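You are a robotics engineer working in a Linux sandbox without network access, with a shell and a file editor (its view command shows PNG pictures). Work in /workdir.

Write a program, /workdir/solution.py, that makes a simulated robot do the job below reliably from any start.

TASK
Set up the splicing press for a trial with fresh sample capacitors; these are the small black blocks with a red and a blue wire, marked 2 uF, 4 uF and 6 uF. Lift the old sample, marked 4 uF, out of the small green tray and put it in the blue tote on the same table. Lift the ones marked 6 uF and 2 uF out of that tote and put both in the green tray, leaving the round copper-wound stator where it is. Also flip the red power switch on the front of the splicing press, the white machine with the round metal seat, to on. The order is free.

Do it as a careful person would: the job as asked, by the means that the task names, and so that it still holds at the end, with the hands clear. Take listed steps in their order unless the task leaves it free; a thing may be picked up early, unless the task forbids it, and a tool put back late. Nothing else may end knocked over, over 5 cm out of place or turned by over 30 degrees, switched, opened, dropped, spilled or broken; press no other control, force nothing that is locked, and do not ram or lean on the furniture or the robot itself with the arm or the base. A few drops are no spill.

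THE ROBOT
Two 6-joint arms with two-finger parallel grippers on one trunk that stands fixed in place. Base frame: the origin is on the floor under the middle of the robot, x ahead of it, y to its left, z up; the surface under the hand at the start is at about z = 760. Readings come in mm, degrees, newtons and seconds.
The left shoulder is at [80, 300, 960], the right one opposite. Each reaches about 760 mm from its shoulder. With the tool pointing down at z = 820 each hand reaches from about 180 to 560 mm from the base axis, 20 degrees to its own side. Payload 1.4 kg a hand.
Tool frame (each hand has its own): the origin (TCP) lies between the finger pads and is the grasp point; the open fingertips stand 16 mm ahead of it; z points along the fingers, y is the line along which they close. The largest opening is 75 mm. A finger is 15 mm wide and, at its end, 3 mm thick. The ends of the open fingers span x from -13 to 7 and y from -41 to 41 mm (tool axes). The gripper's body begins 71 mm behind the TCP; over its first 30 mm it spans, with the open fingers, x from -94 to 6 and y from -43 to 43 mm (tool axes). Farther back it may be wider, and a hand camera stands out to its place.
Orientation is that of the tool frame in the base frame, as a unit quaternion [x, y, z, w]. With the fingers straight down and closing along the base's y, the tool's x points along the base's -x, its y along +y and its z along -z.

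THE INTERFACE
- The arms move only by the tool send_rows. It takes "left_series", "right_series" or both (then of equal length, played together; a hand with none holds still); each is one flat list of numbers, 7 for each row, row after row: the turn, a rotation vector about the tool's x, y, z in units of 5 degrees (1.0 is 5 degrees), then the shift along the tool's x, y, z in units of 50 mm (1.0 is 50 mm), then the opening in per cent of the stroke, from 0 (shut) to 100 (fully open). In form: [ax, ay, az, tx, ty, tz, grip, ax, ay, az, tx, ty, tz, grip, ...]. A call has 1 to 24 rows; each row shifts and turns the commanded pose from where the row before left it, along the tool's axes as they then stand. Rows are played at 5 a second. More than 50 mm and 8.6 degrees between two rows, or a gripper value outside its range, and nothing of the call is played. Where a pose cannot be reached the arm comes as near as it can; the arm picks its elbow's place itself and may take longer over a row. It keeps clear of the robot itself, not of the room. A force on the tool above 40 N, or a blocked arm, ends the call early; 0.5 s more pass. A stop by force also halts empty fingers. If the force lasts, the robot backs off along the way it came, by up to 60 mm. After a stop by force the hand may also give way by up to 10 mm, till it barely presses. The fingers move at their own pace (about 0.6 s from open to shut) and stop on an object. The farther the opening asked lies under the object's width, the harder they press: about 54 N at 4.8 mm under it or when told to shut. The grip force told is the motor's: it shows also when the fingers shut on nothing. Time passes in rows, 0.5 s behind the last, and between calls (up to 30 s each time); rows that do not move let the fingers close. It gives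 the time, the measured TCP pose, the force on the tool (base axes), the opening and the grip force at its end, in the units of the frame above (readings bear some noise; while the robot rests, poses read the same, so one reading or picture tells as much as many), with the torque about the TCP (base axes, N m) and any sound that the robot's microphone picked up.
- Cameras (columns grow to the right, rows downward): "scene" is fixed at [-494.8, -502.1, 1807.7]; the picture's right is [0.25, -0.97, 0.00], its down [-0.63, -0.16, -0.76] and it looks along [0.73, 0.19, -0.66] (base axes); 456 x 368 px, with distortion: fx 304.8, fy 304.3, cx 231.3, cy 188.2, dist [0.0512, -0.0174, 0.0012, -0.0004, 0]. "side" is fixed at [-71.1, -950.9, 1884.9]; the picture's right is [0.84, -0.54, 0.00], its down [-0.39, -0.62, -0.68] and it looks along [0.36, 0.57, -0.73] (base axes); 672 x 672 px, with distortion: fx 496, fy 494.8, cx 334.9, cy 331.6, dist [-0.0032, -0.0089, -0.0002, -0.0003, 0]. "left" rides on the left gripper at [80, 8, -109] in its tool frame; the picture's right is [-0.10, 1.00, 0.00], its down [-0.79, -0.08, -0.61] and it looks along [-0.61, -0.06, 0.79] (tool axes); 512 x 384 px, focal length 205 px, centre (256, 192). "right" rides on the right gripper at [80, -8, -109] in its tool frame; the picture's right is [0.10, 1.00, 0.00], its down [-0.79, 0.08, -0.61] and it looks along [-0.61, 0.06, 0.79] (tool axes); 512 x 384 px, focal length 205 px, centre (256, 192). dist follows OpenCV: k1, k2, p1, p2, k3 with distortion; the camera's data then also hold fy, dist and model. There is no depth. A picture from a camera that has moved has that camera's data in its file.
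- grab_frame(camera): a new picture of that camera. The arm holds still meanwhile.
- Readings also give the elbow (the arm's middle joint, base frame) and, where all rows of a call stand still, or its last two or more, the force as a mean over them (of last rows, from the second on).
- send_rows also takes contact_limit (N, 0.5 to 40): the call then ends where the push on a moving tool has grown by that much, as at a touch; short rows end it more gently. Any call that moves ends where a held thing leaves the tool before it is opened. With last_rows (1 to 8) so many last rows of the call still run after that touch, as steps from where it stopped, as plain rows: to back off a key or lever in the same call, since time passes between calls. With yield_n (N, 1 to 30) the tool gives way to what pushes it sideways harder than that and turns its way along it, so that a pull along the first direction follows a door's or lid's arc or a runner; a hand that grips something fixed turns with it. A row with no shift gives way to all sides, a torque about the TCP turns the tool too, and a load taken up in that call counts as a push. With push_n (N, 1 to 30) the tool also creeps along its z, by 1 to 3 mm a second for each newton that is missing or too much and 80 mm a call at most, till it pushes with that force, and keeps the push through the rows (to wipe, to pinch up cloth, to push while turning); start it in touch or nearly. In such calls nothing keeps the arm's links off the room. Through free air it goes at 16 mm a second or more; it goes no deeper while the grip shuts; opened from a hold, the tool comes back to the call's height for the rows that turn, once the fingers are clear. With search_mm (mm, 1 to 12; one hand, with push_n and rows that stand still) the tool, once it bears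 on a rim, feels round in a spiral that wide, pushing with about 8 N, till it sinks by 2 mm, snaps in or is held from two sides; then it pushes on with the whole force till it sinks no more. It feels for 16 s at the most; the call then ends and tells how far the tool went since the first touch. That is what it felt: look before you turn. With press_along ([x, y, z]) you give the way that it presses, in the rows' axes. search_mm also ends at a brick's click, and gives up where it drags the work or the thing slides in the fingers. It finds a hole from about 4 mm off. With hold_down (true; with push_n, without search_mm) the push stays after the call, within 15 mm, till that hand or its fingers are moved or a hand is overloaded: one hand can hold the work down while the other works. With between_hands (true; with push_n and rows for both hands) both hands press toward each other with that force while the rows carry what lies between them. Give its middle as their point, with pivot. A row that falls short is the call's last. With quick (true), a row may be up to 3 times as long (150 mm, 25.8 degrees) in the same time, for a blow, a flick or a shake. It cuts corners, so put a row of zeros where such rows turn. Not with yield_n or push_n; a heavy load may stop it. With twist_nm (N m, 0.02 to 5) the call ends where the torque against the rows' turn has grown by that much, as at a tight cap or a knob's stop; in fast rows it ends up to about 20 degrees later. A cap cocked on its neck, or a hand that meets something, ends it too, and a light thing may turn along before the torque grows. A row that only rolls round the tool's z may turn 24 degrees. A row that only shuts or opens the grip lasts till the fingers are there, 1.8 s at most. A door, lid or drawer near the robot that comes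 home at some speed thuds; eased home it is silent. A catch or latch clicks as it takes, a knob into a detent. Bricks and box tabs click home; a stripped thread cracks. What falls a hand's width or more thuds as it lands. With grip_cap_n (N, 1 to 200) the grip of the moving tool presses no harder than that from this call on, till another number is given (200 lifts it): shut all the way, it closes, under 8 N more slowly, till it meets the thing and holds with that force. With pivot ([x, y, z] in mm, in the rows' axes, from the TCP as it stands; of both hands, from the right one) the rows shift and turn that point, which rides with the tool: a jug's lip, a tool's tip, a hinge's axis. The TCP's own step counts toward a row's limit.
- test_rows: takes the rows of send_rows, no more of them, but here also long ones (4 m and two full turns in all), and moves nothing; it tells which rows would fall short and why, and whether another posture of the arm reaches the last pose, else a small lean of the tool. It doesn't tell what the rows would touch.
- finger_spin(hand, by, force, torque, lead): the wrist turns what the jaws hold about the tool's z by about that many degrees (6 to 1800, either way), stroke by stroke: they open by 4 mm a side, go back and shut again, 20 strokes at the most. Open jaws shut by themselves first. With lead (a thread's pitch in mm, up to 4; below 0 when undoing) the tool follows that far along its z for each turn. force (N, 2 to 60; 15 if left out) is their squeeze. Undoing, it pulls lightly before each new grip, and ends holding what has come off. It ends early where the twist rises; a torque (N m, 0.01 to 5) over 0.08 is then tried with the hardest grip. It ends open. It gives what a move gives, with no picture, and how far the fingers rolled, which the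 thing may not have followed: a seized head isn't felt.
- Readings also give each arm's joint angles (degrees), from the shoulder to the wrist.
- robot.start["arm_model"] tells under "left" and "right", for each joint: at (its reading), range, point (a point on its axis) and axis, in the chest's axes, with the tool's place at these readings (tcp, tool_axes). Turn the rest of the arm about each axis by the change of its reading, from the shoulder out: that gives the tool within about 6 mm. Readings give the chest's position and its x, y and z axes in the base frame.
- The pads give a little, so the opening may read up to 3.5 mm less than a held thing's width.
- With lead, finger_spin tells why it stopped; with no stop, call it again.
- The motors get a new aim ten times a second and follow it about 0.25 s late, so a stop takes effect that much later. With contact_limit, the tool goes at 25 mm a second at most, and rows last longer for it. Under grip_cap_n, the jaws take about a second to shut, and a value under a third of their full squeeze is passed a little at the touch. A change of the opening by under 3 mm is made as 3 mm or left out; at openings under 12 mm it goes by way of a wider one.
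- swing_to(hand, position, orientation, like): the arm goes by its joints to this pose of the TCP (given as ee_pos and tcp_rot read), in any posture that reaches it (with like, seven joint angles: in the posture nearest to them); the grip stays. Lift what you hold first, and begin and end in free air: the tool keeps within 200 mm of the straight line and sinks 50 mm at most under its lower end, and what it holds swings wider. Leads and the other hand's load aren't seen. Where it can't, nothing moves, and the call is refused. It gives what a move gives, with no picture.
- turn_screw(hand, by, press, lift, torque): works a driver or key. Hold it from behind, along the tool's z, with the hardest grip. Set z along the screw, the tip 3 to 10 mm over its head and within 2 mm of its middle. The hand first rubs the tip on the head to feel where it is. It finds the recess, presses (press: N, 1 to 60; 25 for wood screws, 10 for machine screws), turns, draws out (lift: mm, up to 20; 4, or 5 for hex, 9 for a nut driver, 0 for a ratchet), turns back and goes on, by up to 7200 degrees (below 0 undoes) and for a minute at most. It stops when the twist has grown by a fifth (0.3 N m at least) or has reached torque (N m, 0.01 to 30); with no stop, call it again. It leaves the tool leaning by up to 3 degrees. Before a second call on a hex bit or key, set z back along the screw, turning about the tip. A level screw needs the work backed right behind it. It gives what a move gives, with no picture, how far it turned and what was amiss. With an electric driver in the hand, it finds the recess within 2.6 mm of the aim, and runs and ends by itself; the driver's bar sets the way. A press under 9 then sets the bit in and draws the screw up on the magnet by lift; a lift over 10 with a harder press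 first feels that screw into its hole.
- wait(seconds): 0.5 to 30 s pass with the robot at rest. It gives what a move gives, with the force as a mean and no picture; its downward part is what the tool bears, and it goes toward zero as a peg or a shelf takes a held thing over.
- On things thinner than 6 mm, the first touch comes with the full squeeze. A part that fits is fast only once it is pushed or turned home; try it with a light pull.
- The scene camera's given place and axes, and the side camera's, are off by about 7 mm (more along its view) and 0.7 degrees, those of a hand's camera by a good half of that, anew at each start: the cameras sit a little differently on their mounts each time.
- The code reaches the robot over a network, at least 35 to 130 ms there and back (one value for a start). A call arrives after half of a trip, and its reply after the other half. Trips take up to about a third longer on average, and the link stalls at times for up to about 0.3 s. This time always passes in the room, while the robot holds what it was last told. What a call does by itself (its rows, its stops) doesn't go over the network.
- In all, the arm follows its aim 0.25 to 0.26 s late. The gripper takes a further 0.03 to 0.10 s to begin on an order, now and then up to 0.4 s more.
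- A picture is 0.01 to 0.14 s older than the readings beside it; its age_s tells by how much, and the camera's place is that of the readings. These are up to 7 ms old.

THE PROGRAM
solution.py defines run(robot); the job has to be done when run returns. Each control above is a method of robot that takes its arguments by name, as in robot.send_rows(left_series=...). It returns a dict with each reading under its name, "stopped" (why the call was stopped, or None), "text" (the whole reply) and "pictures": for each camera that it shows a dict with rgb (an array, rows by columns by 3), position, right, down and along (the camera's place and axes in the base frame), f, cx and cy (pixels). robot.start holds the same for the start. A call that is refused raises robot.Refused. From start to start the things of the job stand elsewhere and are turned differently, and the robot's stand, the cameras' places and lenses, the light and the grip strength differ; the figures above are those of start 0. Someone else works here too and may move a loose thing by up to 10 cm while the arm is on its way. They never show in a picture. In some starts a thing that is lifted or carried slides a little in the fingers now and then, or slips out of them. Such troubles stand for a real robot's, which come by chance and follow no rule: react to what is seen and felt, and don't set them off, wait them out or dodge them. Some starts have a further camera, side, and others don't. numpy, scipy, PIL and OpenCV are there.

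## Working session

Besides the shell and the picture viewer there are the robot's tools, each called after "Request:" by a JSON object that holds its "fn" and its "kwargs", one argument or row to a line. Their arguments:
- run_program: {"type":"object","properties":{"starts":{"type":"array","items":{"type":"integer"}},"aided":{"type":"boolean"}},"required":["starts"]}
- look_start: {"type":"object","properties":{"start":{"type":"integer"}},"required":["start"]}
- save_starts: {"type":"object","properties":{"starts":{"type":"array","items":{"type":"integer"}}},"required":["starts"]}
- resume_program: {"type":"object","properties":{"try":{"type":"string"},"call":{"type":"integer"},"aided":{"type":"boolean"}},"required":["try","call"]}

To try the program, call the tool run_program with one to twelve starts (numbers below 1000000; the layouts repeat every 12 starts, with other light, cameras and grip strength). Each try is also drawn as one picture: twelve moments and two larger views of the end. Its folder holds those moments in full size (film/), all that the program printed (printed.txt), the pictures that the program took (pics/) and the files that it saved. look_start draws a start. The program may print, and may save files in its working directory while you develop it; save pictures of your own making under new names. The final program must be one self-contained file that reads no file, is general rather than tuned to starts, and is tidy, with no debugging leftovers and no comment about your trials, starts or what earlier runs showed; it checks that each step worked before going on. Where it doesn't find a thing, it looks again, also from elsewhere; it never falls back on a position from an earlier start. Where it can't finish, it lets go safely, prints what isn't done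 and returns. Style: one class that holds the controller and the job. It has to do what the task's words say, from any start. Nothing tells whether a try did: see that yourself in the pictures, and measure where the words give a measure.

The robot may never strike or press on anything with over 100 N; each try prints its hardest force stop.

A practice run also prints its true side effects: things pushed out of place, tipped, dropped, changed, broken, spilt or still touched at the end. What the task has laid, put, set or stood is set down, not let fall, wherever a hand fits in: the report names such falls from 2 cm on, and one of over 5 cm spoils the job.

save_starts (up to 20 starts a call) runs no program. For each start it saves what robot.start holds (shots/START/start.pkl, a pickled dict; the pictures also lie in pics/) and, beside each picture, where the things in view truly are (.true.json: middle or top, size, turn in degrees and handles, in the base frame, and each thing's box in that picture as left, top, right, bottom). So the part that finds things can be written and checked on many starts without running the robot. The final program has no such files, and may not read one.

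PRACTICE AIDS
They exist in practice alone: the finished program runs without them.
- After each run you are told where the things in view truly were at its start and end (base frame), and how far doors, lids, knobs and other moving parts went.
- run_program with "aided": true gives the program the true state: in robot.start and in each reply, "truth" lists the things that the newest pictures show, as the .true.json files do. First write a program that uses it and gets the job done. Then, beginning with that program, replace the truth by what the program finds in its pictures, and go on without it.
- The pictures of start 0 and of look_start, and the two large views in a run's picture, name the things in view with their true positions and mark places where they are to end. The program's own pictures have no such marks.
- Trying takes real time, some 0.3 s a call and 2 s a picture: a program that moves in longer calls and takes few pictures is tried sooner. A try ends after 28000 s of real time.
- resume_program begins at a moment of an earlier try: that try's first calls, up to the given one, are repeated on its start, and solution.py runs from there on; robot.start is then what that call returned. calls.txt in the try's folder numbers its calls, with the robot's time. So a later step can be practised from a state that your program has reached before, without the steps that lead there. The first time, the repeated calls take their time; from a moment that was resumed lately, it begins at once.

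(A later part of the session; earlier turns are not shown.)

Request:
{"fn": "run_program", "kwargs": {
  "starts": [300,301,302,304,305,306,307,308,309,310,311,313]
}}

```text
start 300: the program ran to its end; ended at 345 s after 259 calls; force stops 0; side effects: none; picture: runs/013_start300/film.png
truly, at the start (base frame, mm): box capacitor middle [447.0, -369.0, 777.0], turned 135.0 degrees; blue tote top [275.0, -622.0, 764.0], turned 35.0 degrees; box capacitor middle [332.0, -611.0, 777.0], turned 29.0 degrees; green pass tray top [454.0, -355.0, 764.0], turned 135.0 degrees; box capacitor middle [199.0, -703.0, 777.0], turned 32.0 degrees; splicing press power switch middle [663.0, -76.0, 1238.0], turned to -0.0 degrees (shut 0.0, open 50.0); green pass tray middle [454.0, -355.0, 785.0], turned 135.0 degrees; unspliced stator middle [345.0, -512.0, 792.0], turned 35.0 degrees; crimping ram middle [674.0, -222.0, 1001.0], slid to -0.0 (shut 0.0, open 45.0); tote middle [275.0, -622.0, 815.0], turned 35.0 degrees; zero button middle [573.0, -177.0, 1245.0], slid to -0.0 (shut 0.0, open 4.0)
truly, at the end (base frame, mm): box capacitor middle [223.0, -591.0, 777.0], turned -128.0 degrees; blue tote top [275.0, -622.0, 764.0], turned 35.0 degrees; box capacitor middle [332.0, -611.0, 777.0], turned 29.0 degrees; green pass tray top [453.0, -356.0, 764.0], turned 135.0 degrees; box capacitor middle [204.0, -672.0, 777.0], turned 64.0 degrees; splicing press power switch middle [663.0, -76.0, 1252.0], turned to 50.0 degrees (shut 0.0, open 50.0); tote middle [275.0, -622.0, 815.0], turned 35.0 degrees; unspliced stator middle [345.0, -512.0, 792.0], turned 35.0 degrees; green pass tray middle [453.0, -356.0, 785.0], turned 135.0 degrees
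truly, parts that move: splicing press power switch turns from 0 (shut) to 50 (open) degrees: -0 at the start, -0 to 50 on the way, 50 at the end; crimping ram slides from 0 (shut) to 45 (open) mm: -0 at the start, -0 to -0 on the way, -0 at the end; zero button slides from 0 (shut) to 4 (open) mm: -0 at the start, -0 to -0 on the way, -0 at the end; splice button slides from 0 (shut) to 4 (open) mm: -0 at the start, -0 to -0 on the way, -0 at the end; stroke button slides from 0 (shut) to 4 (open) mm: -0 at the start, -0 to -0 on the way, -0 at the end; terminal press power switch turns from 0 (shut) to 50 (open) degrees: -0 at the start, -0 to -0 on the way, -0 at the end
Looking again: the capacitor does not get down into the tray.
Looking again: the capacitor does not get down into the tray.
Looking again: the capacitor does not get down into the tray.
Looking again: the capacitor does not get down into the tote.
Looking again: the capacitor does not get down into the tote.
Looking again: the capacitor does not get down into the tote.
Looking again: the capacitor does not get down into the tote.
Looking again: the capacitor does not get down into the tote.
Looking again: the capacitor does not get down into the tote.
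Looking again: the capacitor does not get down into the tote.
A step did not work: the capacitor does not get down into the tote.
Not done: the 6 uF capacitor is not in the tray.
Not done: the 2 uF capacitor was not found.

start 301: the program ran to its end; ended at 186 s after 133 calls; force stops 0; side effects: none; picture: runs/013_start301/film.png
truly, at the start (base frame, mm): box capacitor middle [564.0, -487.0, 777.0], turned 135.0 degrees; blue tote top [338.0, -602.0, 764.0], turned -40.0 degrees; box capacitor middle [363.0, -655.0, 777.0], turned -46.0 degrees; green pass tray top [571.0, -473.0, 764.0], turned 135.0 degrees; box capacitor middle [239.0, -551.0, 777.0], turned -43.0 degrees; splicing press power switch middle [663.0, -76.0, 1238.0], turned to -0.0 degrees (shut 0.0, open 50.0); green pass tray middle [571.0, -473.0, 785.0], turned 135.0 degrees; crimping ram middle [674.0, -222.0, 1001.0], slid to -0.0 (shut 0.0, open 45.0); tote middle [338.0, -602.0, 815.0], turned -40.0 degrees; unspliced stator middle [462.0, -641.0, 792.0], turned -40.0 degrees; zero button middle [573.0, -177.0, 1245.0], slid to -0.0 (shut 0.0, open 4.0)
truly, at the end (base frame, mm): box capacitor middle [366.0, -526.0, 777.0], turned 140.0 degrees; blue tote top [338.0, -602.0, 764.0], turned -40.0 degrees; box capacitor middle [539.0, -443.0, 777.0], turned 81.0 degrees; green pass tray top [571.0, -473.0, 764.0], turned 135.0 degrees; box capacitor middle [589.0, -505.0, 777.0], turned 70.0 degrees; splicing press power switch middle [663.0, -76.0, 1252.0], turned to 50.0 degrees (shut 0.0, open 50.0); tote middle [338.0, -602.0, 815.0], turned -40.0 degrees; unspliced stator middle [462.0, -641.0, 792.0], turned -40.0 degrees
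truly, parts that move: splicing press power switch turns from 0 (shut) to 50 (open) degrees: -0 at the start, -0 to 50 on the way, 50 at the end; crimping ram slides from 0 (shut) to 45 (open) mm: -0 at the start, -0 to -0 on the way, -0 at the end; zero button slides from 0 (shut) to 4 (open) mm: -0 at the start, -0 to -0 on the way, -0 at the end; splice button slides from 0 (shut) to 4 (open) mm: -0 at the start, -0 to -0 on the way, -0 at the end; stroke button slides from 0 (shut) to 4 (open) mm: -0 at the start, -0 to -0 on the way, -0 at the end; terminal press power switch turns from 0 (shut) to 50 (open) degrees: -0 at the start, -0 to -0 on the way, -0 at the end
A capacitor is not as it was; choosing anew.
Done: the samples are exchanged and the press is on.

start 302: the program ran to its end; ended at 153 s after 116 calls; force stops 0; side effects: none; picture: runs/013_start302/film.png
truly, at the start (base frame, mm): box capacitor middle [524.0, -447.0, 777.0], turned 135.0 degrees; blue tote top [332.0, -629.0, 764.0], turned 148.0 degrees; box capacitor middle [300.0, -581.0, 777.0], turned 143.0 degrees; green pass tray top [532.0, -433.0, 764.0], turned 135.0 degrees; box capacitor middle [437.0, -666.0, 777.0], turned 145.0 degrees; splicing press power switch middle [663.0, -76.0, 1238.0], turned to -0.0 degrees (shut 0.0, open 50.0); unspliced stator middle [204.0, -609.0, 792.0], turned 148.0 degrees; tote middle [332.0, -629.0, 815.0], turned 148.0 degrees; green pass tray middle [532.0, -433.0, 785.0], turned 135.0 degrees
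truly, at the end (base frame, mm): box capacitor middle [357.0, -639.0, 777.0], turned -32.0 degrees; blue tote top [332.0, -629.0, 764.0], turned 148.0 degrees; box capacitor middle [549.0, -455.0, 777.0], turned 135.0 degrees; green pass tray top [531.0, -433.0, 764.0], turned 135.0 degrees; box capacitor middle [496.0, -402.0, 777.0], turned 136.0 degrees; splicing press power switch middle [663.0, -76.0, 1252.0], turned to 50.0 degrees (shut 0.0, open 50.0); unspliced stator middle [204.0, -609.0, 792.0], turned 148.0 degrees; tote middle [332.0, -629.0, 815.0], turned 148.0 degrees
truly, parts that move: splicing press power switch turns from 0 (shut) to 50 (open) degrees: -0 at the start, -0 to 50 on the way, 50 at the end; splice button slides from 0 (shut) to 4 (open) mm: -0 at the start, -0 to -0 on the way, -0 at the end; zero button slides from 0 (shut) to 4 (open) mm: -0 at the start, -0 to -0 on the way, -0 at the end; crimping ram slides from 0 (shut) to 45 (open) mm: -0 at the start, -0 to -0 on the way, -0 at the end; stroke button slides from 0 (shut) to 4 (open) mm: -0 at the start, -0 to -0 on the way, -0 at the end; terminal press power switch turns from 0 (shut) to 50 (open) degrees: -0 at the start, -0 to -0 on the way, -0 at the end
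Done: the samples are exchanged and the press is on.

start 304: the program ran to its end; ended at 464 s after 349 calls; force stops 0; side effects: none; picture: runs/013_start304/film.png
truly, at the start (base frame, mm): box capacitor middle [519.0, -442.0, 777.0], turned 135.0 degrees; blue tote top [285.0, -660.0, 764.0], turned 130.0 degrees; box capacitor middle [269.0, -604.0, 777.0], turned 124.0 degrees; green pass tray top [527.0, -428.0, 764.0], turned 135.0 degrees; box capacitor middle [374.0, -727.0, 777.0], turned 127.0 degrees; splicing press power switch middle [628.0, -41.0, 1238.0], turned to -0.0 degrees (shut 0.0, open 50.0); unspliced stator middle [169.0, -601.0, 792.0], turned 130.0 degrees; tote middle [285.0, -660.0, 815.0], turned 130.0 degrees; green pass tray middle [527.0, -428.0, 785.0], turned 135.0 degrees
truly, at the end (base frame, mm): box capacitor middle [284.0, -693.0, 777.0], turned -53.0 degrees; blue tote top [285.0, -660.0, 764.0], turned 130.0 degrees; box capacitor middle [399.0, -672.0, 777.0], turned 25.0 degrees; green pass tray top [527.0, -428.0, 764.0], turned 135.0 degrees; box capacitor middle [548.0, -450.0, 777.0], turned 136.0 degrees; splicing press power switch middle [628.0, -41.0, 1252.0], turned to 50.0 degrees (shut 0.0, open 50.0); tote middle [285.0, -660.0, 815.0], turned 130.0 degrees; unspliced stator middle [169.0, -601.0, 792.0], turned 130.0 degrees; green pass tray middle [527.0, -428.0, 785.0], turned 135.0 degrees; packed carton middle [809.0, -696.0, 970.0], turned 129.0 degrees; packed carton middle [804.0, -691.0, 830.0], turned 140.0 degrees; packed carton middle [802.0, -689.0, 1110.0], turned 136.0 degrees
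truly, parts that move: splicing press power switch turns from 0 (shut) to 50 (open) degrees: -0 at the start, -0 to 50 on the way, 50 at the end; splice button slides from 0 (shut) to 4 (open) mm: -0 at the start, -0 to -0 on the way, -0 at the end; zero button slides from 0 (shut) to 4 (open) mm: -0 at the start, -0 to -0 on the way, -0 at the end; crimping ram slides from 0 (shut) to 45 (open) mm: -0 at the start, -0 to -0 on the way, -0 at the end; stroke button slides from 0 (shut) to 4 (open) mm: -0 at the start, -0 to -0 on the way, -0 at the end; terminal press power switch turns from 0 (shut) to 50 (open) degrees: -0 at the start, -0 to -0 on the way, -0 at the end
A capacitor is not as it was; choosing anew.
Looking again: stopped in row 7 (right hand): the held thing left the tool; the commanded pose is now the measured one.
Looking again: stopped in row 7 (right hand): the held thing left the tool; the commanded pose is now the measured one.
Looking again: the capacitor does not get down into the tray.
Looking again: the capacitor does not get down into the tray.
Looking again: the capacitor does not get down into the tray.
Looking again: the capacitor does not get down into the tote.
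Looking again: the capacitor does not get down into the tote.
Looking again: the capacitor does not get down into the tote.
Looking again: the capacitor does not get down into the tote.
Looking again: the capacitor does not get down into the tote.
Looking again: the capacitor does not get down into the tote.
Looking again: the capacitor does not get down into the tote.
A step did not work: the capacitor does not get down into the tote.
Not done: the 6 uF capacitor was not found.

start 305: the program ran to its end; ended at 320 s after 230 calls; force stops 0; side effects: none; picture: runs/013_start305/film.png
truly, at the start (base frame, mm): box capacitor middle [492.0, -434.0, 777.0], turned 135.0 degrees; blue tote top [244.0, -668.0, 764.0], turned -41.0 degrees; box capacitor middle [268.0, -721.0, 777.0], turned -46.0 degrees; green pass tray top [500.0, -420.0, 764.0], turned 135.0 degrees; box capacitor middle [146.0, -616.0, 777.0], turned -44.0 degrees; splicing press power switch middle [628.0, -111.0, 1238.0], turned to -0.0 degrees (shut 0.0, open 50.0); tote middle [244.0, -668.0, 815.0], turned -41.0 degrees; unspliced stator middle [368.0, -708.0, 792.0], turned -41.0 degrees; green pass tray middle [500.0, -420.0, 785.0], turned 135.0 degrees
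truly, at the end (base frame, mm): box capacitor middle [201.0, -674.0, 777.0], turned 109.0 degrees; blue tote top [244.0, -668.0, 764.0], turned -41.0 degrees; box capacitor middle [268.0, -721.0, 777.0], turned -46.0 degrees; green pass tray top [499.0, -420.0, 764.0], turned 135.0 degrees; box capacitor middle [146.0, -616.0, 777.0], turned -44.0 degrees; splicing press power switch middle [628.0, -111.0, 1252.0], turned to 50.0 degrees (shut 0.0, open 50.0); tote middle [244.0, -668.0, 815.0], turned -41.0 degrees; unspliced stator middle [368.0, -708.0, 792.0], turned -41.0 degrees; green pass tray middle [499.0, -420.0, 785.0], turned 135.0 degrees
truly, parts that move: splicing press power switch turns from 0 (shut) to 50 (open) degrees: -0 at the start, -0 to 50 on the way, 50 at the end; splice button slides from 0 (shut) to 4 (open) mm: -0 at the start, -0 to -0 on the way, -0 at the end; zero button slides from 0 (shut) to 4 (open) mm: -0 at the start, -0 to -0 on the way, -0 at the end; crimping ram slides from 0 (shut) to 45 (open) mm: -0 at the start, -0 to -0 on the way, -0 at the end; stroke button slides from 0 (shut) to 4 (open) mm: -0 at the start, -0 to -0 on the way, -0 at the end; terminal press power switch turns from 0 (shut) to 50 (open) degrees: -0 at the start, -0 to -0 on the way, -0 at the end
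Looking again: the capacitor does not get down into the tote.
Looking again: the capacitor does not get down into the tote.
Looking again: the capacitor does not get down into the tote.
Looking again: the capacitor does not get down into the tote.
Looking again: the capacitor does not get down into the tote.
Looking again: the capacitor does not get down into the tote.
Looking again: the capacitor does not get down into the tote.
Looking again: the capacitor does not get down into the tote.
Looking again: the capacitor does not get down into the tote.
Looking again: the capacitor does not get down into the tote.
A step did not work: the capacitor does not get down into the tote.
Not done: the 6 uF capacitor is not in the tray.
Not done: the 2 uF capacitor is not in the tray.
Not done: the 4 uF capacitor was not found.

start 306: the program ran to its end; ended at 248 s after 180 calls; force stops 0; side effects: none; picture: runs/013_start306/film.png
truly, at the start (base frame, mm): box capacitor middle [466.0, -319.0, 777.0], turned 135.0 degrees; blue tote top [375.0, -649.0, 764.0], turned 39.0 degrees; box capacitor middle [431.0, -634.0, 777.0], turned 33.0 degrees; green pass tray top [474.0, -304.0, 764.0], turned 135.0 degrees; box capacitor middle [306.0, -736.0, 777.0], turned 36.0 degrees; green pass tray middle [474.0, -304.0, 785.0], turned 135.0 degrees; unspliced stator middle [436.0, -534.0, 792.0], turned 39.0 degrees; crimping ram middle [674.0, -151.0, 1001.0], slid to -0.0 (shut 0.0, open 45.0); tote middle [375.0, -649.0, 815.0], turned 39.0 degrees
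truly, at the end (base frame, mm): box capacitor middle [379.0, -689.0, 777.0], turned 24.0 degrees; blue tote top [375.0, -649.0, 764.0], turned 39.0 degrees; box capacitor middle [498.0, -327.0, 777.0], turned 121.0 degrees; green pass tray top [474.0, -304.0, 764.0], turned 135.0 degrees; box capacitor middle [443.0, -294.0, 777.0], turned 134.0 degrees; splicing press power switch middle [663.0, -5.0, 1252.0], turned to 50.0 degrees (shut 0.0, open 50.0); tote middle [375.0, -649.0, 815.0], turned 39.0 degrees; unspliced stator middle [436.0, -534.0, 792.0], turned 39.0 degrees
truly, parts that move: crimping ram slides from 0 (shut) to 45 (open) mm: -0 at the start, -0 to -0 on the way, -0 at the end; splicing press power switch turns from 0 (shut) to 50 (open) degrees: -0 at the start, -0 to 50 on the way, 50 at the end; zero button slides from 0 (shut) to 4 (open) mm: -0 at the start, -0 to -0 on the way, -0 at the end; splice button slides from 0 (shut) to 4 (open) mm: -0 at the start, -0 to -0 on the way, -0 at the end; stroke button slides from 0 (shut) to 4 (open) mm: -0 at the start, -0 to -0 on the way, -0 at the end; terminal press power switch turns from 0 (shut) to 50 (open) degrees: -0 at the start, -0 to -0 on the way, -0 at the end
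A capacitor is not as it was; choosing anew.
Looking again: stopped in row 7 (right hand): the held thing left the tool; the commanded pose is now the measured one.
Looking again: stopped in row 13 (right hand): the held thing left the tool; the commanded pose is now the measured one.
Done: the samples are exchanged and the press is on.

start 307: the program ran to its end; ended at 194 s after 137 calls; force stops 0; side effects: none; picture: runs/013_start307/film.png
truly, at the start (base frame, mm): box capacitor middle [591.0, -335.0, 777.0], turned 135.0 degrees; blue tote top [337.0, -619.0, 764.0], turned 113.0 degrees; box capacitor middle [339.0, -562.0, 777.0], turned 107.0 degrees; green pass tray top [599.0, -321.0, 764.0], turned 135.0 degrees; box capacitor middle [401.0, -710.0, 777.0], turned 110.0 degrees; splicing press power switch middle [698.0, -41.0, 1238.0], turned to -0.0 degrees (shut 0.0, open 50.0); unspliced stator middle [244.0, -528.0, 792.0], turned 113.0 degrees; tote middle [337.0, -619.0, 815.0], turned 113.0 degrees
truly, at the end (base frame, mm): box capacitor middle [294.0, -658.0, 777.0], turned -69.0 degrees; blue tote top [337.0, -619.0, 764.0], turned 113.0 degrees; box capacitor middle [583.0, -296.0, 777.0], turned 143.0 degrees; green pass tray top [599.0, -321.0, 764.0], turned 135.0 degrees; box capacitor middle [625.0, -361.0, 777.0], turned 136.0 degrees; splicing press power switch middle [698.0, -41.0, 1252.0], turned to 50.0 degrees (shut 0.0, open 50.0); unspliced stator middle [244.0, -528.0, 792.0], turned 113.0 degrees; tote middle [337.0, -619.0, 815.0], turned 113.0 degrees
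truly, parts that move: splicing press power switch turns from 0 (shut) to 50 (open) degrees: -0 at the start, -0 to 50 on the way, 50 at the end; zero button slides from 0 (shut) to 4 (open) mm: -0 at the start, -0 to -0 on the way, -0 at the end; splice button slides from 0 (shut) to 4 (open) mm: -0 at the start, -0 to -0 on the way, -0 at the end; crimping ram slides from 0 (shut) to 45 (open) mm: -0 at the start, -0 to -0 on the way, -0 at the end; stroke button slides from 0 (shut) to 4 (open) mm: -0 at the start, -0 to -0 on the way, -0 at the end; terminal press power switch turns from 0 (shut) to 50 (open) degrees: -0 at the start, -0 to -0 on the way, -0 at the end
A capacitor is not as it was; choosing anew.
Done: the samples are exchanged and the press is on.

start 308: the program ran to its end; ended at 175 s after 129 calls; force stops 0; side effects: none; picture: runs/013_start308/film.png
truly, at the start (base frame, mm): box capacitor middle [538.0, -391.0, 777.0], turned 135.0 degrees; blue tote top [326.0, -586.0, 764.0], turned -141.0 degrees; box capacitor middle [270.0, -600.0, 777.0], turned -147.0 degrees; green pass tray top [546.0, -376.0, 764.0], turned 135.0 degrees; box capacitor middle [396.0, -500.0, 777.0], turned -144.0 degrees; splicing press power switch middle [628.0, 30.0, 1238.0], turned to -0.0 degrees (shut 0.0, open 50.0); unspliced stator middle [264.0, -700.0, 792.0], turned -141.0 degrees; tote middle [326.0, -586.0, 815.0], turned -141.0 degrees
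truly, at the end (base frame, mm): box capacitor middle [387.0, -613.0, 777.0], turned -141.0 degrees; blue tote top [326.0, -586.0, 764.0], turned -141.0 degrees; box capacitor middle [566.0, -403.0, 777.0], turned -45.0 degrees; green pass tray top [545.0, -377.0, 764.0], turned 135.0 degrees; box capacitor middle [523.0, -361.0, 777.0], turned -49.0 degrees; splicing press power switch middle [628.0, 30.0, 1252.0], turned to 50.0 degrees (shut 0.0, open 50.0); tote middle [326.0, -586.0, 815.0], turned -141.0 degrees; unspliced stator middle [264.0, -700.0, 792.0], turned -141.0 degrees
truly, parts that move: splicing press power switch turns from 0 (shut) to 50 (open) degrees: -0 at the start, -0 to 50 on the way, 50 at the end; zero button slides from 0 (shut) to 4 (open) mm: -0 at the start, -0 to -0 on the way, -0 at the end; splice button slides from 0 (shut) to 4 (open) mm: -0 at the start, -0 to -0 on the way, -0 at the end; crimping ram slides from 0 (shut) to 45 (open) mm: -0 at the start, -0 to -0 on the way, -0 at the end; stroke button slides from 0 (shut) to 4 (open) mm: -0 at the start, -0 to -0 on the way, -0 at the end; terminal press power switch turns from 0 (shut) to 50 (open) degrees: -0 at the start, -0 to -0 on the way, -0 at the end
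Done: the samples are exchanged and the press is on.

start 309: the program ran to its end; ended at 280 s after 209 calls; force stops 0; side effects: raw capacitor was dropped, not set down; raw capacitor was dropped, not set down; picture: runs/013_start309/film.png
truly, at the start (base frame, mm): box capacitor middle [570.0, -356.0, 777.0], turned 135.0 degrees; blue tote top [348.0, -629.0, 764.0], turned 48.0 degrees; box capacitor middle [401.0, -607.0, 777.0], turned 42.0 degrees; green pass tray top [577.0, -342.0, 764.0], turned 135.0 degrees; box capacitor middle [293.0, -726.0, 777.0], turned 45.0 degrees; splicing press power switch middle [698.0, -41.0, 1238.0], turned to -0.0 degrees (shut 0.0, open 50.0); tote middle [348.0, -629.0, 815.0], turned 48.0 degrees; unspliced stator middle [391.0, -507.0, 792.0], turned 48.0 degrees
truly, at the end (base frame, mm): box capacitor middle [350.0, -664.0, 777.0], turned 46.0 degrees; blue tote top [348.0, -629.0, 764.0], turned 48.0 degrees; box capacitor middle [598.0, -362.0, 777.0], turned -61.0 degrees; green pass tray top [577.0, -342.0, 764.0], turned 135.0 degrees; box capacitor middle [539.0, -313.0, 777.0], turned -47.0 degrees; splicing press power switch middle [698.0, -41.0, 1252.0], turned to 50.0 degrees (shut 0.0, open 50.0); tote middle [348.0, -629.0, 815.0], turned 48.0 degrees; unspliced stator middle [391.0, -507.0, 792.0], turned 48.0 degrees
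truly, parts that move: splicing press power switch turns from 0 (shut) to 50 (open) degrees: -0 at the start, -0 to 50 on the way, 50 at the end; zero button slides from 0 (shut) to 4 (open) mm: -0 at the start, -0 to -0 on the way, -0 at the end; splice button slides from 0 (shut) to 4 (open) mm: -0 at the start, -0 to -0 on the way, -0 at the end; crimping ram slides from 0 (shut) to 45 (open) mm: -0 at the start, -0 to -0 on the way, -0 at the end; stroke button slides from 0 (shut) to 4 (open) mm: -0 at the start, -0 to -0 on the way, -0 at the end; terminal press power switch turns from 0 (shut) to 50 (open) degrees: -0 at the start, -0 to -0 on the way, -0 at the end
Looking again: stopped in row 8 (right hand): the held thing left the tool; the commanded pose is now the measured one.
Looking again: stopped in row 4 (right hand): the held thing left the tool; the commanded pose is now the measured one.
Looking again: stopped in row 5 (right hand): the held thing left the tool; the commanded pose is now the measured one.
Done: the samples are exchanged and the press is on.

start 310: the program ran to its end; ended at 156 s after 114 calls; force stops 0; side effects: none; picture: runs/013_start310/film.png
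truly, at the start (base frame, mm): box capacitor middle [436.0, -359.0, 777.0], turned 135.0 degrees; blue tote top [284.0, -670.0, 764.0], turned 143.0 degrees; box capacitor middle [256.0, -619.0, 777.0], turned 137.0 degrees; green pass tray top [443.0, -345.0, 764.0], turned 135.0 degrees; box capacitor middle [385.0, -716.0, 777.0], turned 140.0 degrees; splicing press power switch middle [628.0, -41.0, 1238.0], turned to -0.0 degrees (shut 0.0, open 50.0); green pass tray middle [443.0, -345.0, 785.0], turned 135.0 degrees; crimping ram middle [639.0, -187.0, 1001.0], slid to -0.0 (shut 0.0, open 45.0); tote middle [284.0, -670.0, 815.0], turned 143.0 degrees; zero button middle [538.0, -142.0, 1245.0], slid to -0.0 (shut 0.0, open 4.0); unspliced stator middle [158.0, -637.0, 792.0], turned 143.0 degrees
truly, at the end (base frame, mm): box capacitor middle [306.0, -687.0, 777.0], turned -36.0 degrees; blue tote top [284.0, -670.0, 764.0], turned 143.0 degrees; box capacitor middle [421.0, -328.0, 777.0], turned 139.0 degrees; green pass tray top [443.0, -345.0, 764.0], turned 135.0 degrees; box capacitor middle [470.0, -384.0, 777.0], turned 138.0 degrees; splicing press power switch middle [628.0, -41.0, 1252.0], turned to 50.0 degrees (shut 0.0, open 50.0); unspliced stator middle [158.0, -637.0, 792.0], turned 143.0 degrees; tote middle [284.0, -670.0, 815.0], turned 143.0 degrees; green pass tray middle [443.0, -345.0, 785.0], turned 135.0 degrees
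truly, parts that move: splicing press power switch turns from 0 (shut) to 50 (open) degrees: -0 at the start, -0 to 50 on the way, 50 at the end; crimping ram slides from 0 (shut) to 45 (open) mm: -0 at the start, -0 to -0 on the way, -0 at the end; zero button slides from 0 (shut) to 4 (open) mm: -0 at the start, -0 to -0 on the way, -0 at the end; splice button slides from 0 (shut) to 4 (open) mm: -0 at the start, -0 to -0 on the way, -0 at the end; stroke button slides from 0 (shut) to 4 (open) mm: -0 at the start, -0 to -0 on the way, -0 at the end; terminal press power switch turns from 0 (shut) to 50 (open) degrees: -0 at the start, -0 to -0 on the way, -0 at the end
Done: the samples are exchanged and the press is on.

start 311: the program ran to its end; ended at 161 s after 121 calls; force stops 0; side effects: none; picture: runs/013_start311/film.png
truly, at the start (base frame, mm): box capacitor middle [570.0, -422.0, 777.0], turned 135.0 degrees; blue tote top [408.0, -648.0, 764.0], turned 135.0 degrees; box capacitor middle [388.0, -594.0, 777.0], turned 129.0 degrees; green pass tray top [577.0, -408.0, 764.0], turned 135.0 degrees; box capacitor middle [502.0, -708.0, 777.0], turned 132.0 degrees; splicing press power switch middle [663.0, -5.0, 1238.0], turned to -0.0 degrees (shut 0.0, open 50.0); unspliced stator middle [288.0, -599.0, 792.0], turned 135.0 degrees; tote middle [408.0, -648.0, 815.0], turned 135.0 degrees
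truly, at the end (base frame, mm): box capacitor middle [417.0, -681.0, 777.0], turned -46.0 degrees; blue tote top [408.0, -648.0, 764.0], turned 135.0 degrees; box capacitor middle [553.0, -390.0, 777.0], turned 135.0 degrees; green pass tray top [577.0, -408.0, 764.0], turned 135.0 degrees; box capacitor middle [600.0, -433.0, 777.0], turned 120.0 degrees; splicing press power switch middle [663.0, -5.0, 1252.0], turned to 50.0 degrees (shut 0.0, open 50.0); unspliced stator middle [288.0, -599.0, 792.0], turned 135.0 degrees; tote middle [408.0, -648.0, 815.0], turned 135.0 degrees
truly, parts that move: splicing press power switch turns from 0 (shut) to 50 (open) degrees: -0 at the start, -0 to 50 on the way, 50 at the end; zero button slides from 0 (shut) to 4 (open) mm: -0 at the start, -0 to -0 on the way, -0 at the end; splice button slides from 0 (shut) to 4 (open) mm: -0 at the start, -0 to -0 on the way, -0 at the end; crimping ram slides from 0 (shut) to 45 (open) mm: -0 at the start, -0 to -0 on the way, -0 at the end; stroke button slides from 0 (shut) to 4 (open) mm: -0 at the start, -0 to -0 on the way, -0 at the end; terminal press power switch turns from 0 (shut) to 50 (open) degrees: -0 at the start, -0 to -0 on the way, -0 at the end
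Done: the samples are exchanged and the press is on.

start 313: the program ran to its end; ended at 178 s after 134 calls; force stops 0; side effects: none; picture: runs/013_start313/film.png
truly, at the start (base frame, mm): box capacitor middle [564.0, -487.0, 777.0], turned 135.0 degrees; blue tote top [338.0, -602.0, 764.0], turned -40.0 degrees; box capacitor middle [363.0, -655.0, 777.0], turned -46.0 degrees; green pass tray top [571.0, -473.0, 764.0], turned 135.0 degrees; box capacitor middle [239.0, -551.0, 777.0], turned -43.0 degrees; splicing press power switch middle [663.0, -76.0, 1238.0], turned to -0.0 degrees (shut 0.0, open 50.0); tote middle [338.0, -602.0, 815.0], turned -40.0 degrees; unspliced stator middle [462.0, -641.0, 792.0], turned -40.0 degrees
truly, at the end (base frame, mm): box capacitor middle [365.0, -524.0, 777.0], turned 140.0 degrees; blue tote top [338.0, -602.0, 764.0], turned -40.0 degrees; box capacitor middle [540.0, -443.0, 777.0], turned 91.0 degrees; green pass tray top [571.0, -473.0, 764.0], turned 135.0 degrees; box capacitor middle [580.0, -500.0, 777.0], turned 74.0 degrees; splicing press power switch middle [663.0, -76.0, 1252.0], turned to 50.0 degrees (shut 0.0, open 50.0); tote middle [338.0, -602.0, 815.0], turned -40.0 degrees; unspliced stator middle [462.0, -641.0, 792.0], turned -40.0 degrees
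truly, parts that move: splicing press power switch turns from 0 (shut) to 50 (open) degrees: -0 at the start, -0 to 50 on the way, 50 at the end; splice button slides from 0 (shut) to 4 (open) mm: -0 at the start, -0 to -0 on the way, -0 at the end; zero button slides from 0 (shut) to 4 (open) mm: -0 at the start, -0 to -0 on the way, -0 at the end; crimping ram slides from 0 (shut) to 45 (open) mm: -0 at the start, -0 to -0 on the way, -0 at the end; stroke button slides from 0 (shut) to 4 (open) mm: -0 at the start, -0 to -0 on the way, -0 at the end; terminal press power switch turns from 0 (shut) to 50 (open) degrees: -0 at the start, -0 to -0 on the way, -0 at the end
Done: the samples are exchanged and the press is on.
```

```bash
cd /workdir && wc -l src/*.py && cat src/a_head.py src/f_move.py
```

```text
  179 src/a_head.py
  125 src/b_kin.py
  269 src/c_vision.py
  258 src/d_find.py
  290 src/e_plan.py
  111 src/f_move.py
  346 src/g_job.py
   55 src/z_dev.py
 1633 total
"""Exchange the sample capacitors at the splicing press and switch the press on.

Lengths are in mm and angles in degrees. A pose is a 4 x 4 matrix in the base frame. A "read" pose is
what the motors report; all other poses are true ones, after the calibration that the pictures give.
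"""
import itertools
from collections import Counter

import cv2
import numpy as np
from scipy.spatial.transform import Rotation


class SplicerSetup:
    """The controller and the job."""

    TABLE = 760.0
    FLOOR = 764.0  # inside the tote and the tray
    CARRY_Z = 928.0
    CARRIER = "right"
    GOALS = {4: "tote", 6: "tray", 2: "tray"}
    ROUNDS = 36  # of picking and putting, at the most
    PATIENCE = 9  # setbacks in a row

    # Poses to look from, as heading, radius, height, pitch, lean and roll (see polar_pose).
    PRESS_LOOKS = [(heading, 240, 1295, 105, 0, 0) for heading in (-30, -55, -5, 25)]
    OVERVIEWS = [(heading, 260, 1060, 165, 0, 0) for heading in (-65, -38, -12)]
    TABLE_LOOKS = [(heading, radius, height, pitch, 0, roll)
                   for radius, height, pitch, roll, headings in (
                       (400, 990, 170, 0, (-20, -45, -70)), (330, 985, 180, 80, (-85, -55, -25)),
                       (450, 960, 160, 0, (-15, -40, -65)), (330, 985, 180, -80, (-60, -30, 0)))
                   for heading in headings]

    # Length, width and height of each crate, and how far its rim stands out.
    CRATES = {"tote": (400.0, 280.0, 110.0, 4.5), "tray": (200.0, 140.0, 50.0, 2.0)}
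    # Where in each a capacitor may be laid: the span and counts of a grid, and the gap wished for to the next one.
    BERTHS = {"tote": ((280, 160), (11, 7), 80.0), "tray": ((120, 18), (9, 3), 36.0)}
    STATOR = np.array([90.0, 90.0, 50.0])

    # A capacitor's frame: the origin in the middle of its block, the wires along +y, the mark on +z.
    BLOCK = np.array([38.0, 48.0, 26.0])
    WIRES = ((0.0, 50.0, 2.0), (20.0, 52.0, 18.0))
    RESTS = ((0, 0), (0, 90), (90, 0))  # turns about x and y that lay it flat, on its side, on its end
    STROKES = {
        2: [[(-14.2, 11.0), (-13.2, 13.2), (-11.2, 13.6), (-9.2, 13.0), (-8.6, 11.0), (-9.6, 9.0), (-13.0, 6.2),
             (-14.2, 4.0), (-8.2, 4.0)]],
        4: [[(-9.6, 3.8), (-9.6, 13.6), (-14.6, 6.4), (-7.8, 6.4)]],
        6: [[(-8.8, 12.4), (-11.0, 13.6), (-13.2, 12.4), (-14.0, 8.6), (-13.4, 5.0), (-11.0, 3.8), (-9.0, 4.8),
             (-8.5, 6.8), (-9.2, 8.9), (-11.0, 9.6), (-13.6, 8.0)]],
        "uF": [[(-0.8, 10.8), (-0.8, 5.2), (1.0, 3.8), (4.0, 5.6)], [(4.2, 10.8), (4.2, 3.8)],
               [(8.4, 3.8), (8.4, 13.4), (14.4, 13.4)], [(8.4, 8.4), (14.0, 8.4)]],
    }

    # The press's frame: the origin on the switch's hinge, x to the right along the panel, y into it.
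    # Its parts are boxes, given by middle and size.
    DISPLAY = ((80.0, 1.0, 70.5), (96.0, 2.0, 32.0))
    SWITCH_PLATE = ((0.0, 1.0, 0.0), (20.5, 2.0, 34.5))
    STICKER = ((100.5, 42.0, -128.0), (79.0, 0.2, 74.0))
    BUTTONS = {"green": ((65.0, -7.5, 0.0), (20.0, 7.0, 20.0)), "black": ((135.0, -7.5, 0.0), (20.0, 7.0, 20.0))}
    LEVER = ((0.0, -16.0, 0.0), (13.0, 28.0, 6.5))
    LEVER_DIP = 25.0  # below level when off, as far above it when on
    PRESS_BODY = (((80, 148, 37), (226, 292, 192)), ((95, 112, -130), (170, 140, 140)),
                  ((100, 248, -250), (175, 110, 390)), ((100, 148, -455), (185, 306, 60)),
                  ((97, 95, -310), (70, 70, 230)))
    FEED_TAPE = (((178, 105, -310), (60, 36, 26)), ((200, 136, -280), (34, 32, 38)), ((200, 166, -228), (40, 36, 74)),
                 ((200, 215, -135), (40, 66, 116)))
    ROBOT_BODY = (((40, 0, 870), (250, 930, 50)), ((-50, 0, 1300), (70, 70, 820)))

    FINGERTIP = np.array([-3.0, 0.0, 16.0])
    FINGER_APEX = np.array([5.0, 0.0, 15.0])  # the corner of the shut fingers that their camera sees
    PAD = np.array([-6.0, 0.0, 7.0])
    STROKE = 75.0
    SPARE = 5.0  # reach that is never used
    LEAST_BEND = 18.0  # of the elbow
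    LEAD = np.array([1.2, 2.0, 3.0, 2.5, 1.5, 1.5])  # how far each joint may be commanded beyond its goal
    RETREATS = np.array([(0, 0), (60, 0), (0, -40), (0, 40), (45, -40)], float)  # in a rise: inward and to the left
    SLIDING = 19.0  # what it costs in planning to slide a capacitor before gripping it
    DANGLE = 55.0  # how much lower than planned a load may hang
    RELEASE = 14.0  # how far the fingers open to let go

    # What the pictures refine, each with its spread before any picture: joint offsets and sag of an
    # arm, the turn and shift of its foot and of its camera's mount, the play in one picture, and places.
    SPREADS = {
        "joints": [0.7, 0.7, 0.7, 2.0, 2.0, 2.0, 0.5],
        "foot": [0.7, 0.7, 0.3, 2.0, 2.0, 3.0],
        "mount": [0.4, 0.4, 0.4, 2.5, 2.5, 2.5],
        "play": [1.4, 1.4, 1.4, 0.3, 0.3, 0.3, 1.2, 1.2, 1.2],
        "tote": [20.0, 20.0, 0.3, 4.0],
        "tray": [20.0, 20.0, 0.3, 8.0],
        "press": [30.0, 30.0, 20.0, 15.0],
    }

    class Trouble(Exception):
        """A step did not work; the job goes on with a fresh look."""

    class Moved(Trouble):
        """The capacitor that the hand was heading for is gone from there, or is another one."""

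    def __init__(self, robot):
        self.robot = robot
        self.state = dict(robot.start)
        hands = ("left", "right")
        self.links = {hand: self.measure_links(hand) for hand in hands}
        self.aim = {hand: self.read_pose(hand) for hand in hands}
        self.opening = {hand: self.STROKE for hand in hands}
        self.mount, self.calibrated = {}, set()
        self.index, spreads = {}, []
        for key in [*itertools.product(("joints", "foot", "mount"), hands), "play", "tote", "tray", "press"]:
            spread = self.SPREADS[key if isinstance(key, str) else key[0]]
            self.index[key] = np.arange(len(spreads), len(spreads) + len(spread))
            spreads += spread
        self.estimate = np.zeros(len(spreads))
        self.covariance = np.diag(np.square(spreads))
        self.found = set()
        self.mat = None  # the hue of the table's green mat, from which the tray's green differs
        self.panel_views = []  # they show the crates too, and so tie the press's place to theirs
        self.stator = None
        self.parts = []
        self.held = None
        self.trying, self.failed = None, []  # the low pose that the hand is heading for, and those that went wrong

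    # ---------------------------------------------------------------- geometry

    @staticmethod
    def turn(axes, angles):
        return Rotation.from_euler(axes, angles, degrees=True).as_matrix()

    @staticmethod
    def frame(position=(0.0, 0.0, 0.0), rotation=np.eye(3)):
        shape = np.broadcast_shapes(np.shape(position)[:-1], np.shape(rotation)[:-2])
        pose = np.zeros(shape + (4, 4))
        pose[..., :3, :3], pose[..., :3, 3], pose[..., 3, 3] = rotation, position, 1.0
        return pose

    @staticmethod
    def apply(pose, points):
        """Carry points out of a frame, or out of each of a stack of frames."""
        origin = pose[..., :3, 3] if np.ndim(points) == 1 else pose[..., None, :3, 3]
        return np.asarray(points, float) @ np.swapaxes(pose[..., :3, :3], -1, -2) + origin

    def shifted(self, pose, shift):
        return self.frame(pose[..., :3, 3] + shift, pose[..., :3, :3])

    def twisted(self, pose, twist):
        """Turn a pose about its origin by a rotation vector and shift it."""
        rotation = Rotation.from_rotvec(twist[..., :3].reshape(-1, 3), degrees=True).as_matrix()
        rotation = rotation.reshape(twist.shape[:-1] + (3, 3))
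        return self.frame(pose[..., :3, 3] + twist[..., 3:], rotation @ pose[..., :3, :3])

    @staticmethod
    def gap(a, b):
        """The distance and the angle between two poses."""
        cosine = (np.sum(a[..., :3, :3] * b[..., :3, :3], axis=(-1, -2)) - 1) / 2
        return np.linalg.norm(a[..., :3, 3] - b[..., :3, 3], axis=-1), np.degrees(np.arccos(np.clip(cosine, -1, 1)))

    @staticmethod
    def box(middle, size, counts=(2, 2, 2)):
        """A lattice of points that fills a box."""
        return np.array(list(itertools.product(*[np.linspace(-0.5, 0.5, n) for n in counts]))) * size + middle

    @staticmethod
    def cylinder(middle, size, axis):
        angles = np.linspace(0, 2 * np.pi, 16, endpoint=False)
        points = np.array([(np.cos(a), np.sin(a), end) for a in angles for end in (-1, 1)])
        return np.roll(points, axis - 2, axis=1) * size / 2 + middle

    def finger(self, side, width, count=2):
        """Points on one finger, which is a wedge, in the tool frame."""
        tip = self.box((-3, 1.5, 16), (20, 3, 0), (count, 2, 1))
        root = np.linspace([(-94, 0, -50), (-94, 34, -50)], [(7, 0, -68), (7, 22, -68)], count).reshape(-1, 3)
        points = np.linspace(tip, root, count).reshape(-1, 3)
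        return (points + (0, width / 2, 0)) * (1, side, 1)

    def part_boxes(self, pose):
        return [(pose, self.BLOCK), (pose @ self.frame(self.WIRES[0]), np.array(self.WIRES[1]))]

    def part_points(self):
        return np.vstack([self.box((0, 0, 0), self.BLOCK, (5, 6, 3)), self.box(*self.WIRES, (2, 7, 1))])

    # ---------------------------------------------------------------- moving

    def send(self, hand, aims):
        """Command these read poses, one a row."""
        for first in range(0, len(aims), 24):
            batch = np.array([self.aim[hand], *aims[first:first + 24]])
            steps = np.linalg.inv(batch[:-1]) @ batch[1:]
            rows = np.column_stack([Rotation.from_matrix(steps[:, :3, :3]).as_rotvec(degrees=True) / 5,
                                    steps[:, :3, 3] / 50, np.full(len(steps), 100 * self.opening[hand] / self.STROKE)])
            reply = self.robot.send_rows(**{hand + "_series": rows.ravel().tolist()})
            self.state.update(reply)
            self.aim[hand] = batch[-1]
            if reply["stopped"]:
                self.aim[hand] = self.read_pose(hand)
                raise self.Trouble(reply["stopped"])
            if np.abs(rows[:, :6]).max() > 1e-6 and any("out of reach" in key for key in reply):
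                self.anchor(hand)
                raise self.Trouble(f"the {hand} arm fell short")

    def anchor(self, hand):
        """Make the commanded pose a known one again: the measured one."""
        self.aim[hand] = self.read_pose(hand)
        self.state.update(self.robot.swing_to(hand=hand, position=list(self.state[hand + "_ee_pos"]),
                                              orientation=list(self.state[hand + "_tcp_rot"]),
                                              like=list(self.state[hand + "_joint angles"])))

    def follow(self, hand, poses, step):
        """Move through these poses, by at most this many mm a row."""
        knots = self.posture(hand, np.array([self.aim[hand], *self.as_read(hand, np.asarray(poses))]))["angles"]
        angles = np.vstack([knots[:1], *np.linspace(knots[:-1], knots[1:], 9, axis=1)[:, 1:]])
        path = self.joint_pose(hand, angles)
        distance, angle = self.gap(path[:-1], path[1:])
        clock = np.r_[0, np.cumsum(np.maximum(distance / step, angle / 7) + 1e-4)]
        times = np.linspace(0, clock[-1], int(np.ceil(clock[-1])) + 1)[1:]
        self.send(hand, self.joint_pose(hand, np.column_stack([np.interp(times, clock, joint) for joint in angles.T])))

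    def settle(self, hand, goal, tolerance=2.5, effort=1.0):
        """Lead each soft joint on until the hand is at the goal; returns how far it still is from there."""
        goal = self.as_read(hand, goal)
        for _ in range(3):
            self.note("  settle", (goal - self.read_pose(hand))[:3, 3], self.gap(goal, self.read_pose(hand))[1], self.state[hand + "_force"])  # DEV
            if self.gap(goal, self.read_pose(hand))[0] < tolerance:
                break
            wanted, reached, aimed = self.posture(hand, np.array([goal, self.read_pose(hand), self.aim[hand]]))["angles"]
            lead = np.clip(aimed - wanted + 0.85 * (wanted - reached), -effort * self.LEAD, effort * self.LEAD)
            self.send(hand, self.joint_pose(hand, np.linspace(aimed, wanted + lead, 3)[1:]))
        else: self.note("  settle", (goal - self.read_pose(hand))[:3, 3], self.gap(goal, self.read_pose(hand))[1], self.state[hand + "_force"])  # DEV
        return self.gap(goal, self.read_pose(hand))[0]

    def travel(self, hand, goal):
        """Swing to a pose through free air, drawing the arm in or lifting it on the way where need be."""
        start, end = self.posture(hand, np.array([self.pose(hand), goal]))["polar"]
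        time = np.linspace(0, 1, 25)[1:, None]
        share, plateau = (1 - np.cos(np.pi * time)) / 2, np.minimum(1, 5 * np.minimum(time, 1 - time))
        boxes, width = self.obstacles(), self.state[hand + "_width"]
        paths, costs = [], []
        for pull, lift, haste in itertools.product((0, 50, 100, 160), (0, 25, 50), (1.0, 0.5, 2.0)):
            polar = start + share ** np.array([1, 1, 1, 1, 1, haste]) * (end - start)
            polar[:, 1:3] += np.hstack([-pull * np.sin(np.pi * share), lift * plateau])
            paths.append(self.within_reach(hand, self.polar_pose(hand, polar)))
            costs.append(pull / 10 + lift / 10 + 2 * (haste != 1) + max(210 - polar[:, 1].min(), 0))

        def nearness(k):
            path = paths[k[0]]
            cost = self.tightness(self.arm_clearance(hand, path, width, boxes) - 8)
            if self.held and hand == self.CARRIER:
                points = self.apply(path @ self.held["load"], self.part_points()) - (0, 0, self.DANGLE)
                cost = cost + self.tightness(self.clearance(points, boxes).min(-1))
            return cost.max() + 3 * cost.mean()

        best = self.choose(costs, [(nearness, 1)])[0]
        self.note("travel", list(itertools.product((0, 50, 100, 160), (0, 25, 50), (1.0, 0.5, 2.0)))[best], nearness([best]))  # DEV
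        self.follow(hand, paths[best], 28)
        if self.gap(self.read_pose(hand), self.aim[hand])[0] > 35:
            self.relax(hand)
            raise self.Trouble(f"the {hand} hand is held up")

    def shove(self, shift):
        """Shift the carrying hand's commanded pose slowly in a straight line."""
        hand = self.CARRIER
        shares = np.linspace(0, 1, int(np.linalg.norm(shift) / 7.1) + 2)[1:, None]
        self.send(hand, self.joint_pose(hand, self.posture(hand, self.shifted(self.aim[hand], shares * shift))["angles"]))

    def relax(self, hand):
        """Stop pressing: bring the commanded pose back to where the hand is."""
        self.follow(hand, [self.pose(hand)], 15)

    def set_opening(self, hand, opening):
        if abs(opening - self.opening[hand]) > 2:
            self.opening[hand] = min(opening, self.STROKE)
            self.send(hand, [self.aim[hand]])

    def lower(self, height):
        """Sink the carrying hand straight to this height, or until it bears on something; returns what is left."""
        hand = self.CARRIER
        while True:
            left = self.pose(hand)[2, 3] - height
            lead = self.read_pose(hand)[2, 3] - self.aim[hand][2, 3]
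            self.note("  lower", left, lead, self.state[hand + "_force"])  # DEV
            if left < 1.5 or lead > 14:
                return left
            self.shove((0, 0, -min(left + 1, 7)))

    def rise(self):
        """Bring the carrying hand up to carrying height."""
        hand, here = self.CARRIER, self.pose(self.CARRIER)
        if here[2, 3] < self.CARRY_Z - 20:
            ways = self.ways_up(here)
            cost = self.tightness(self.arm_clearance(hand, ways, self.state[hand + "_width"], self.obstacles())).sum(1)
            self.follow(hand, ways[np.argmin(cost + np.linalg.norm(self.RETREATS, axis=1) / 20)][1:], 15)
```

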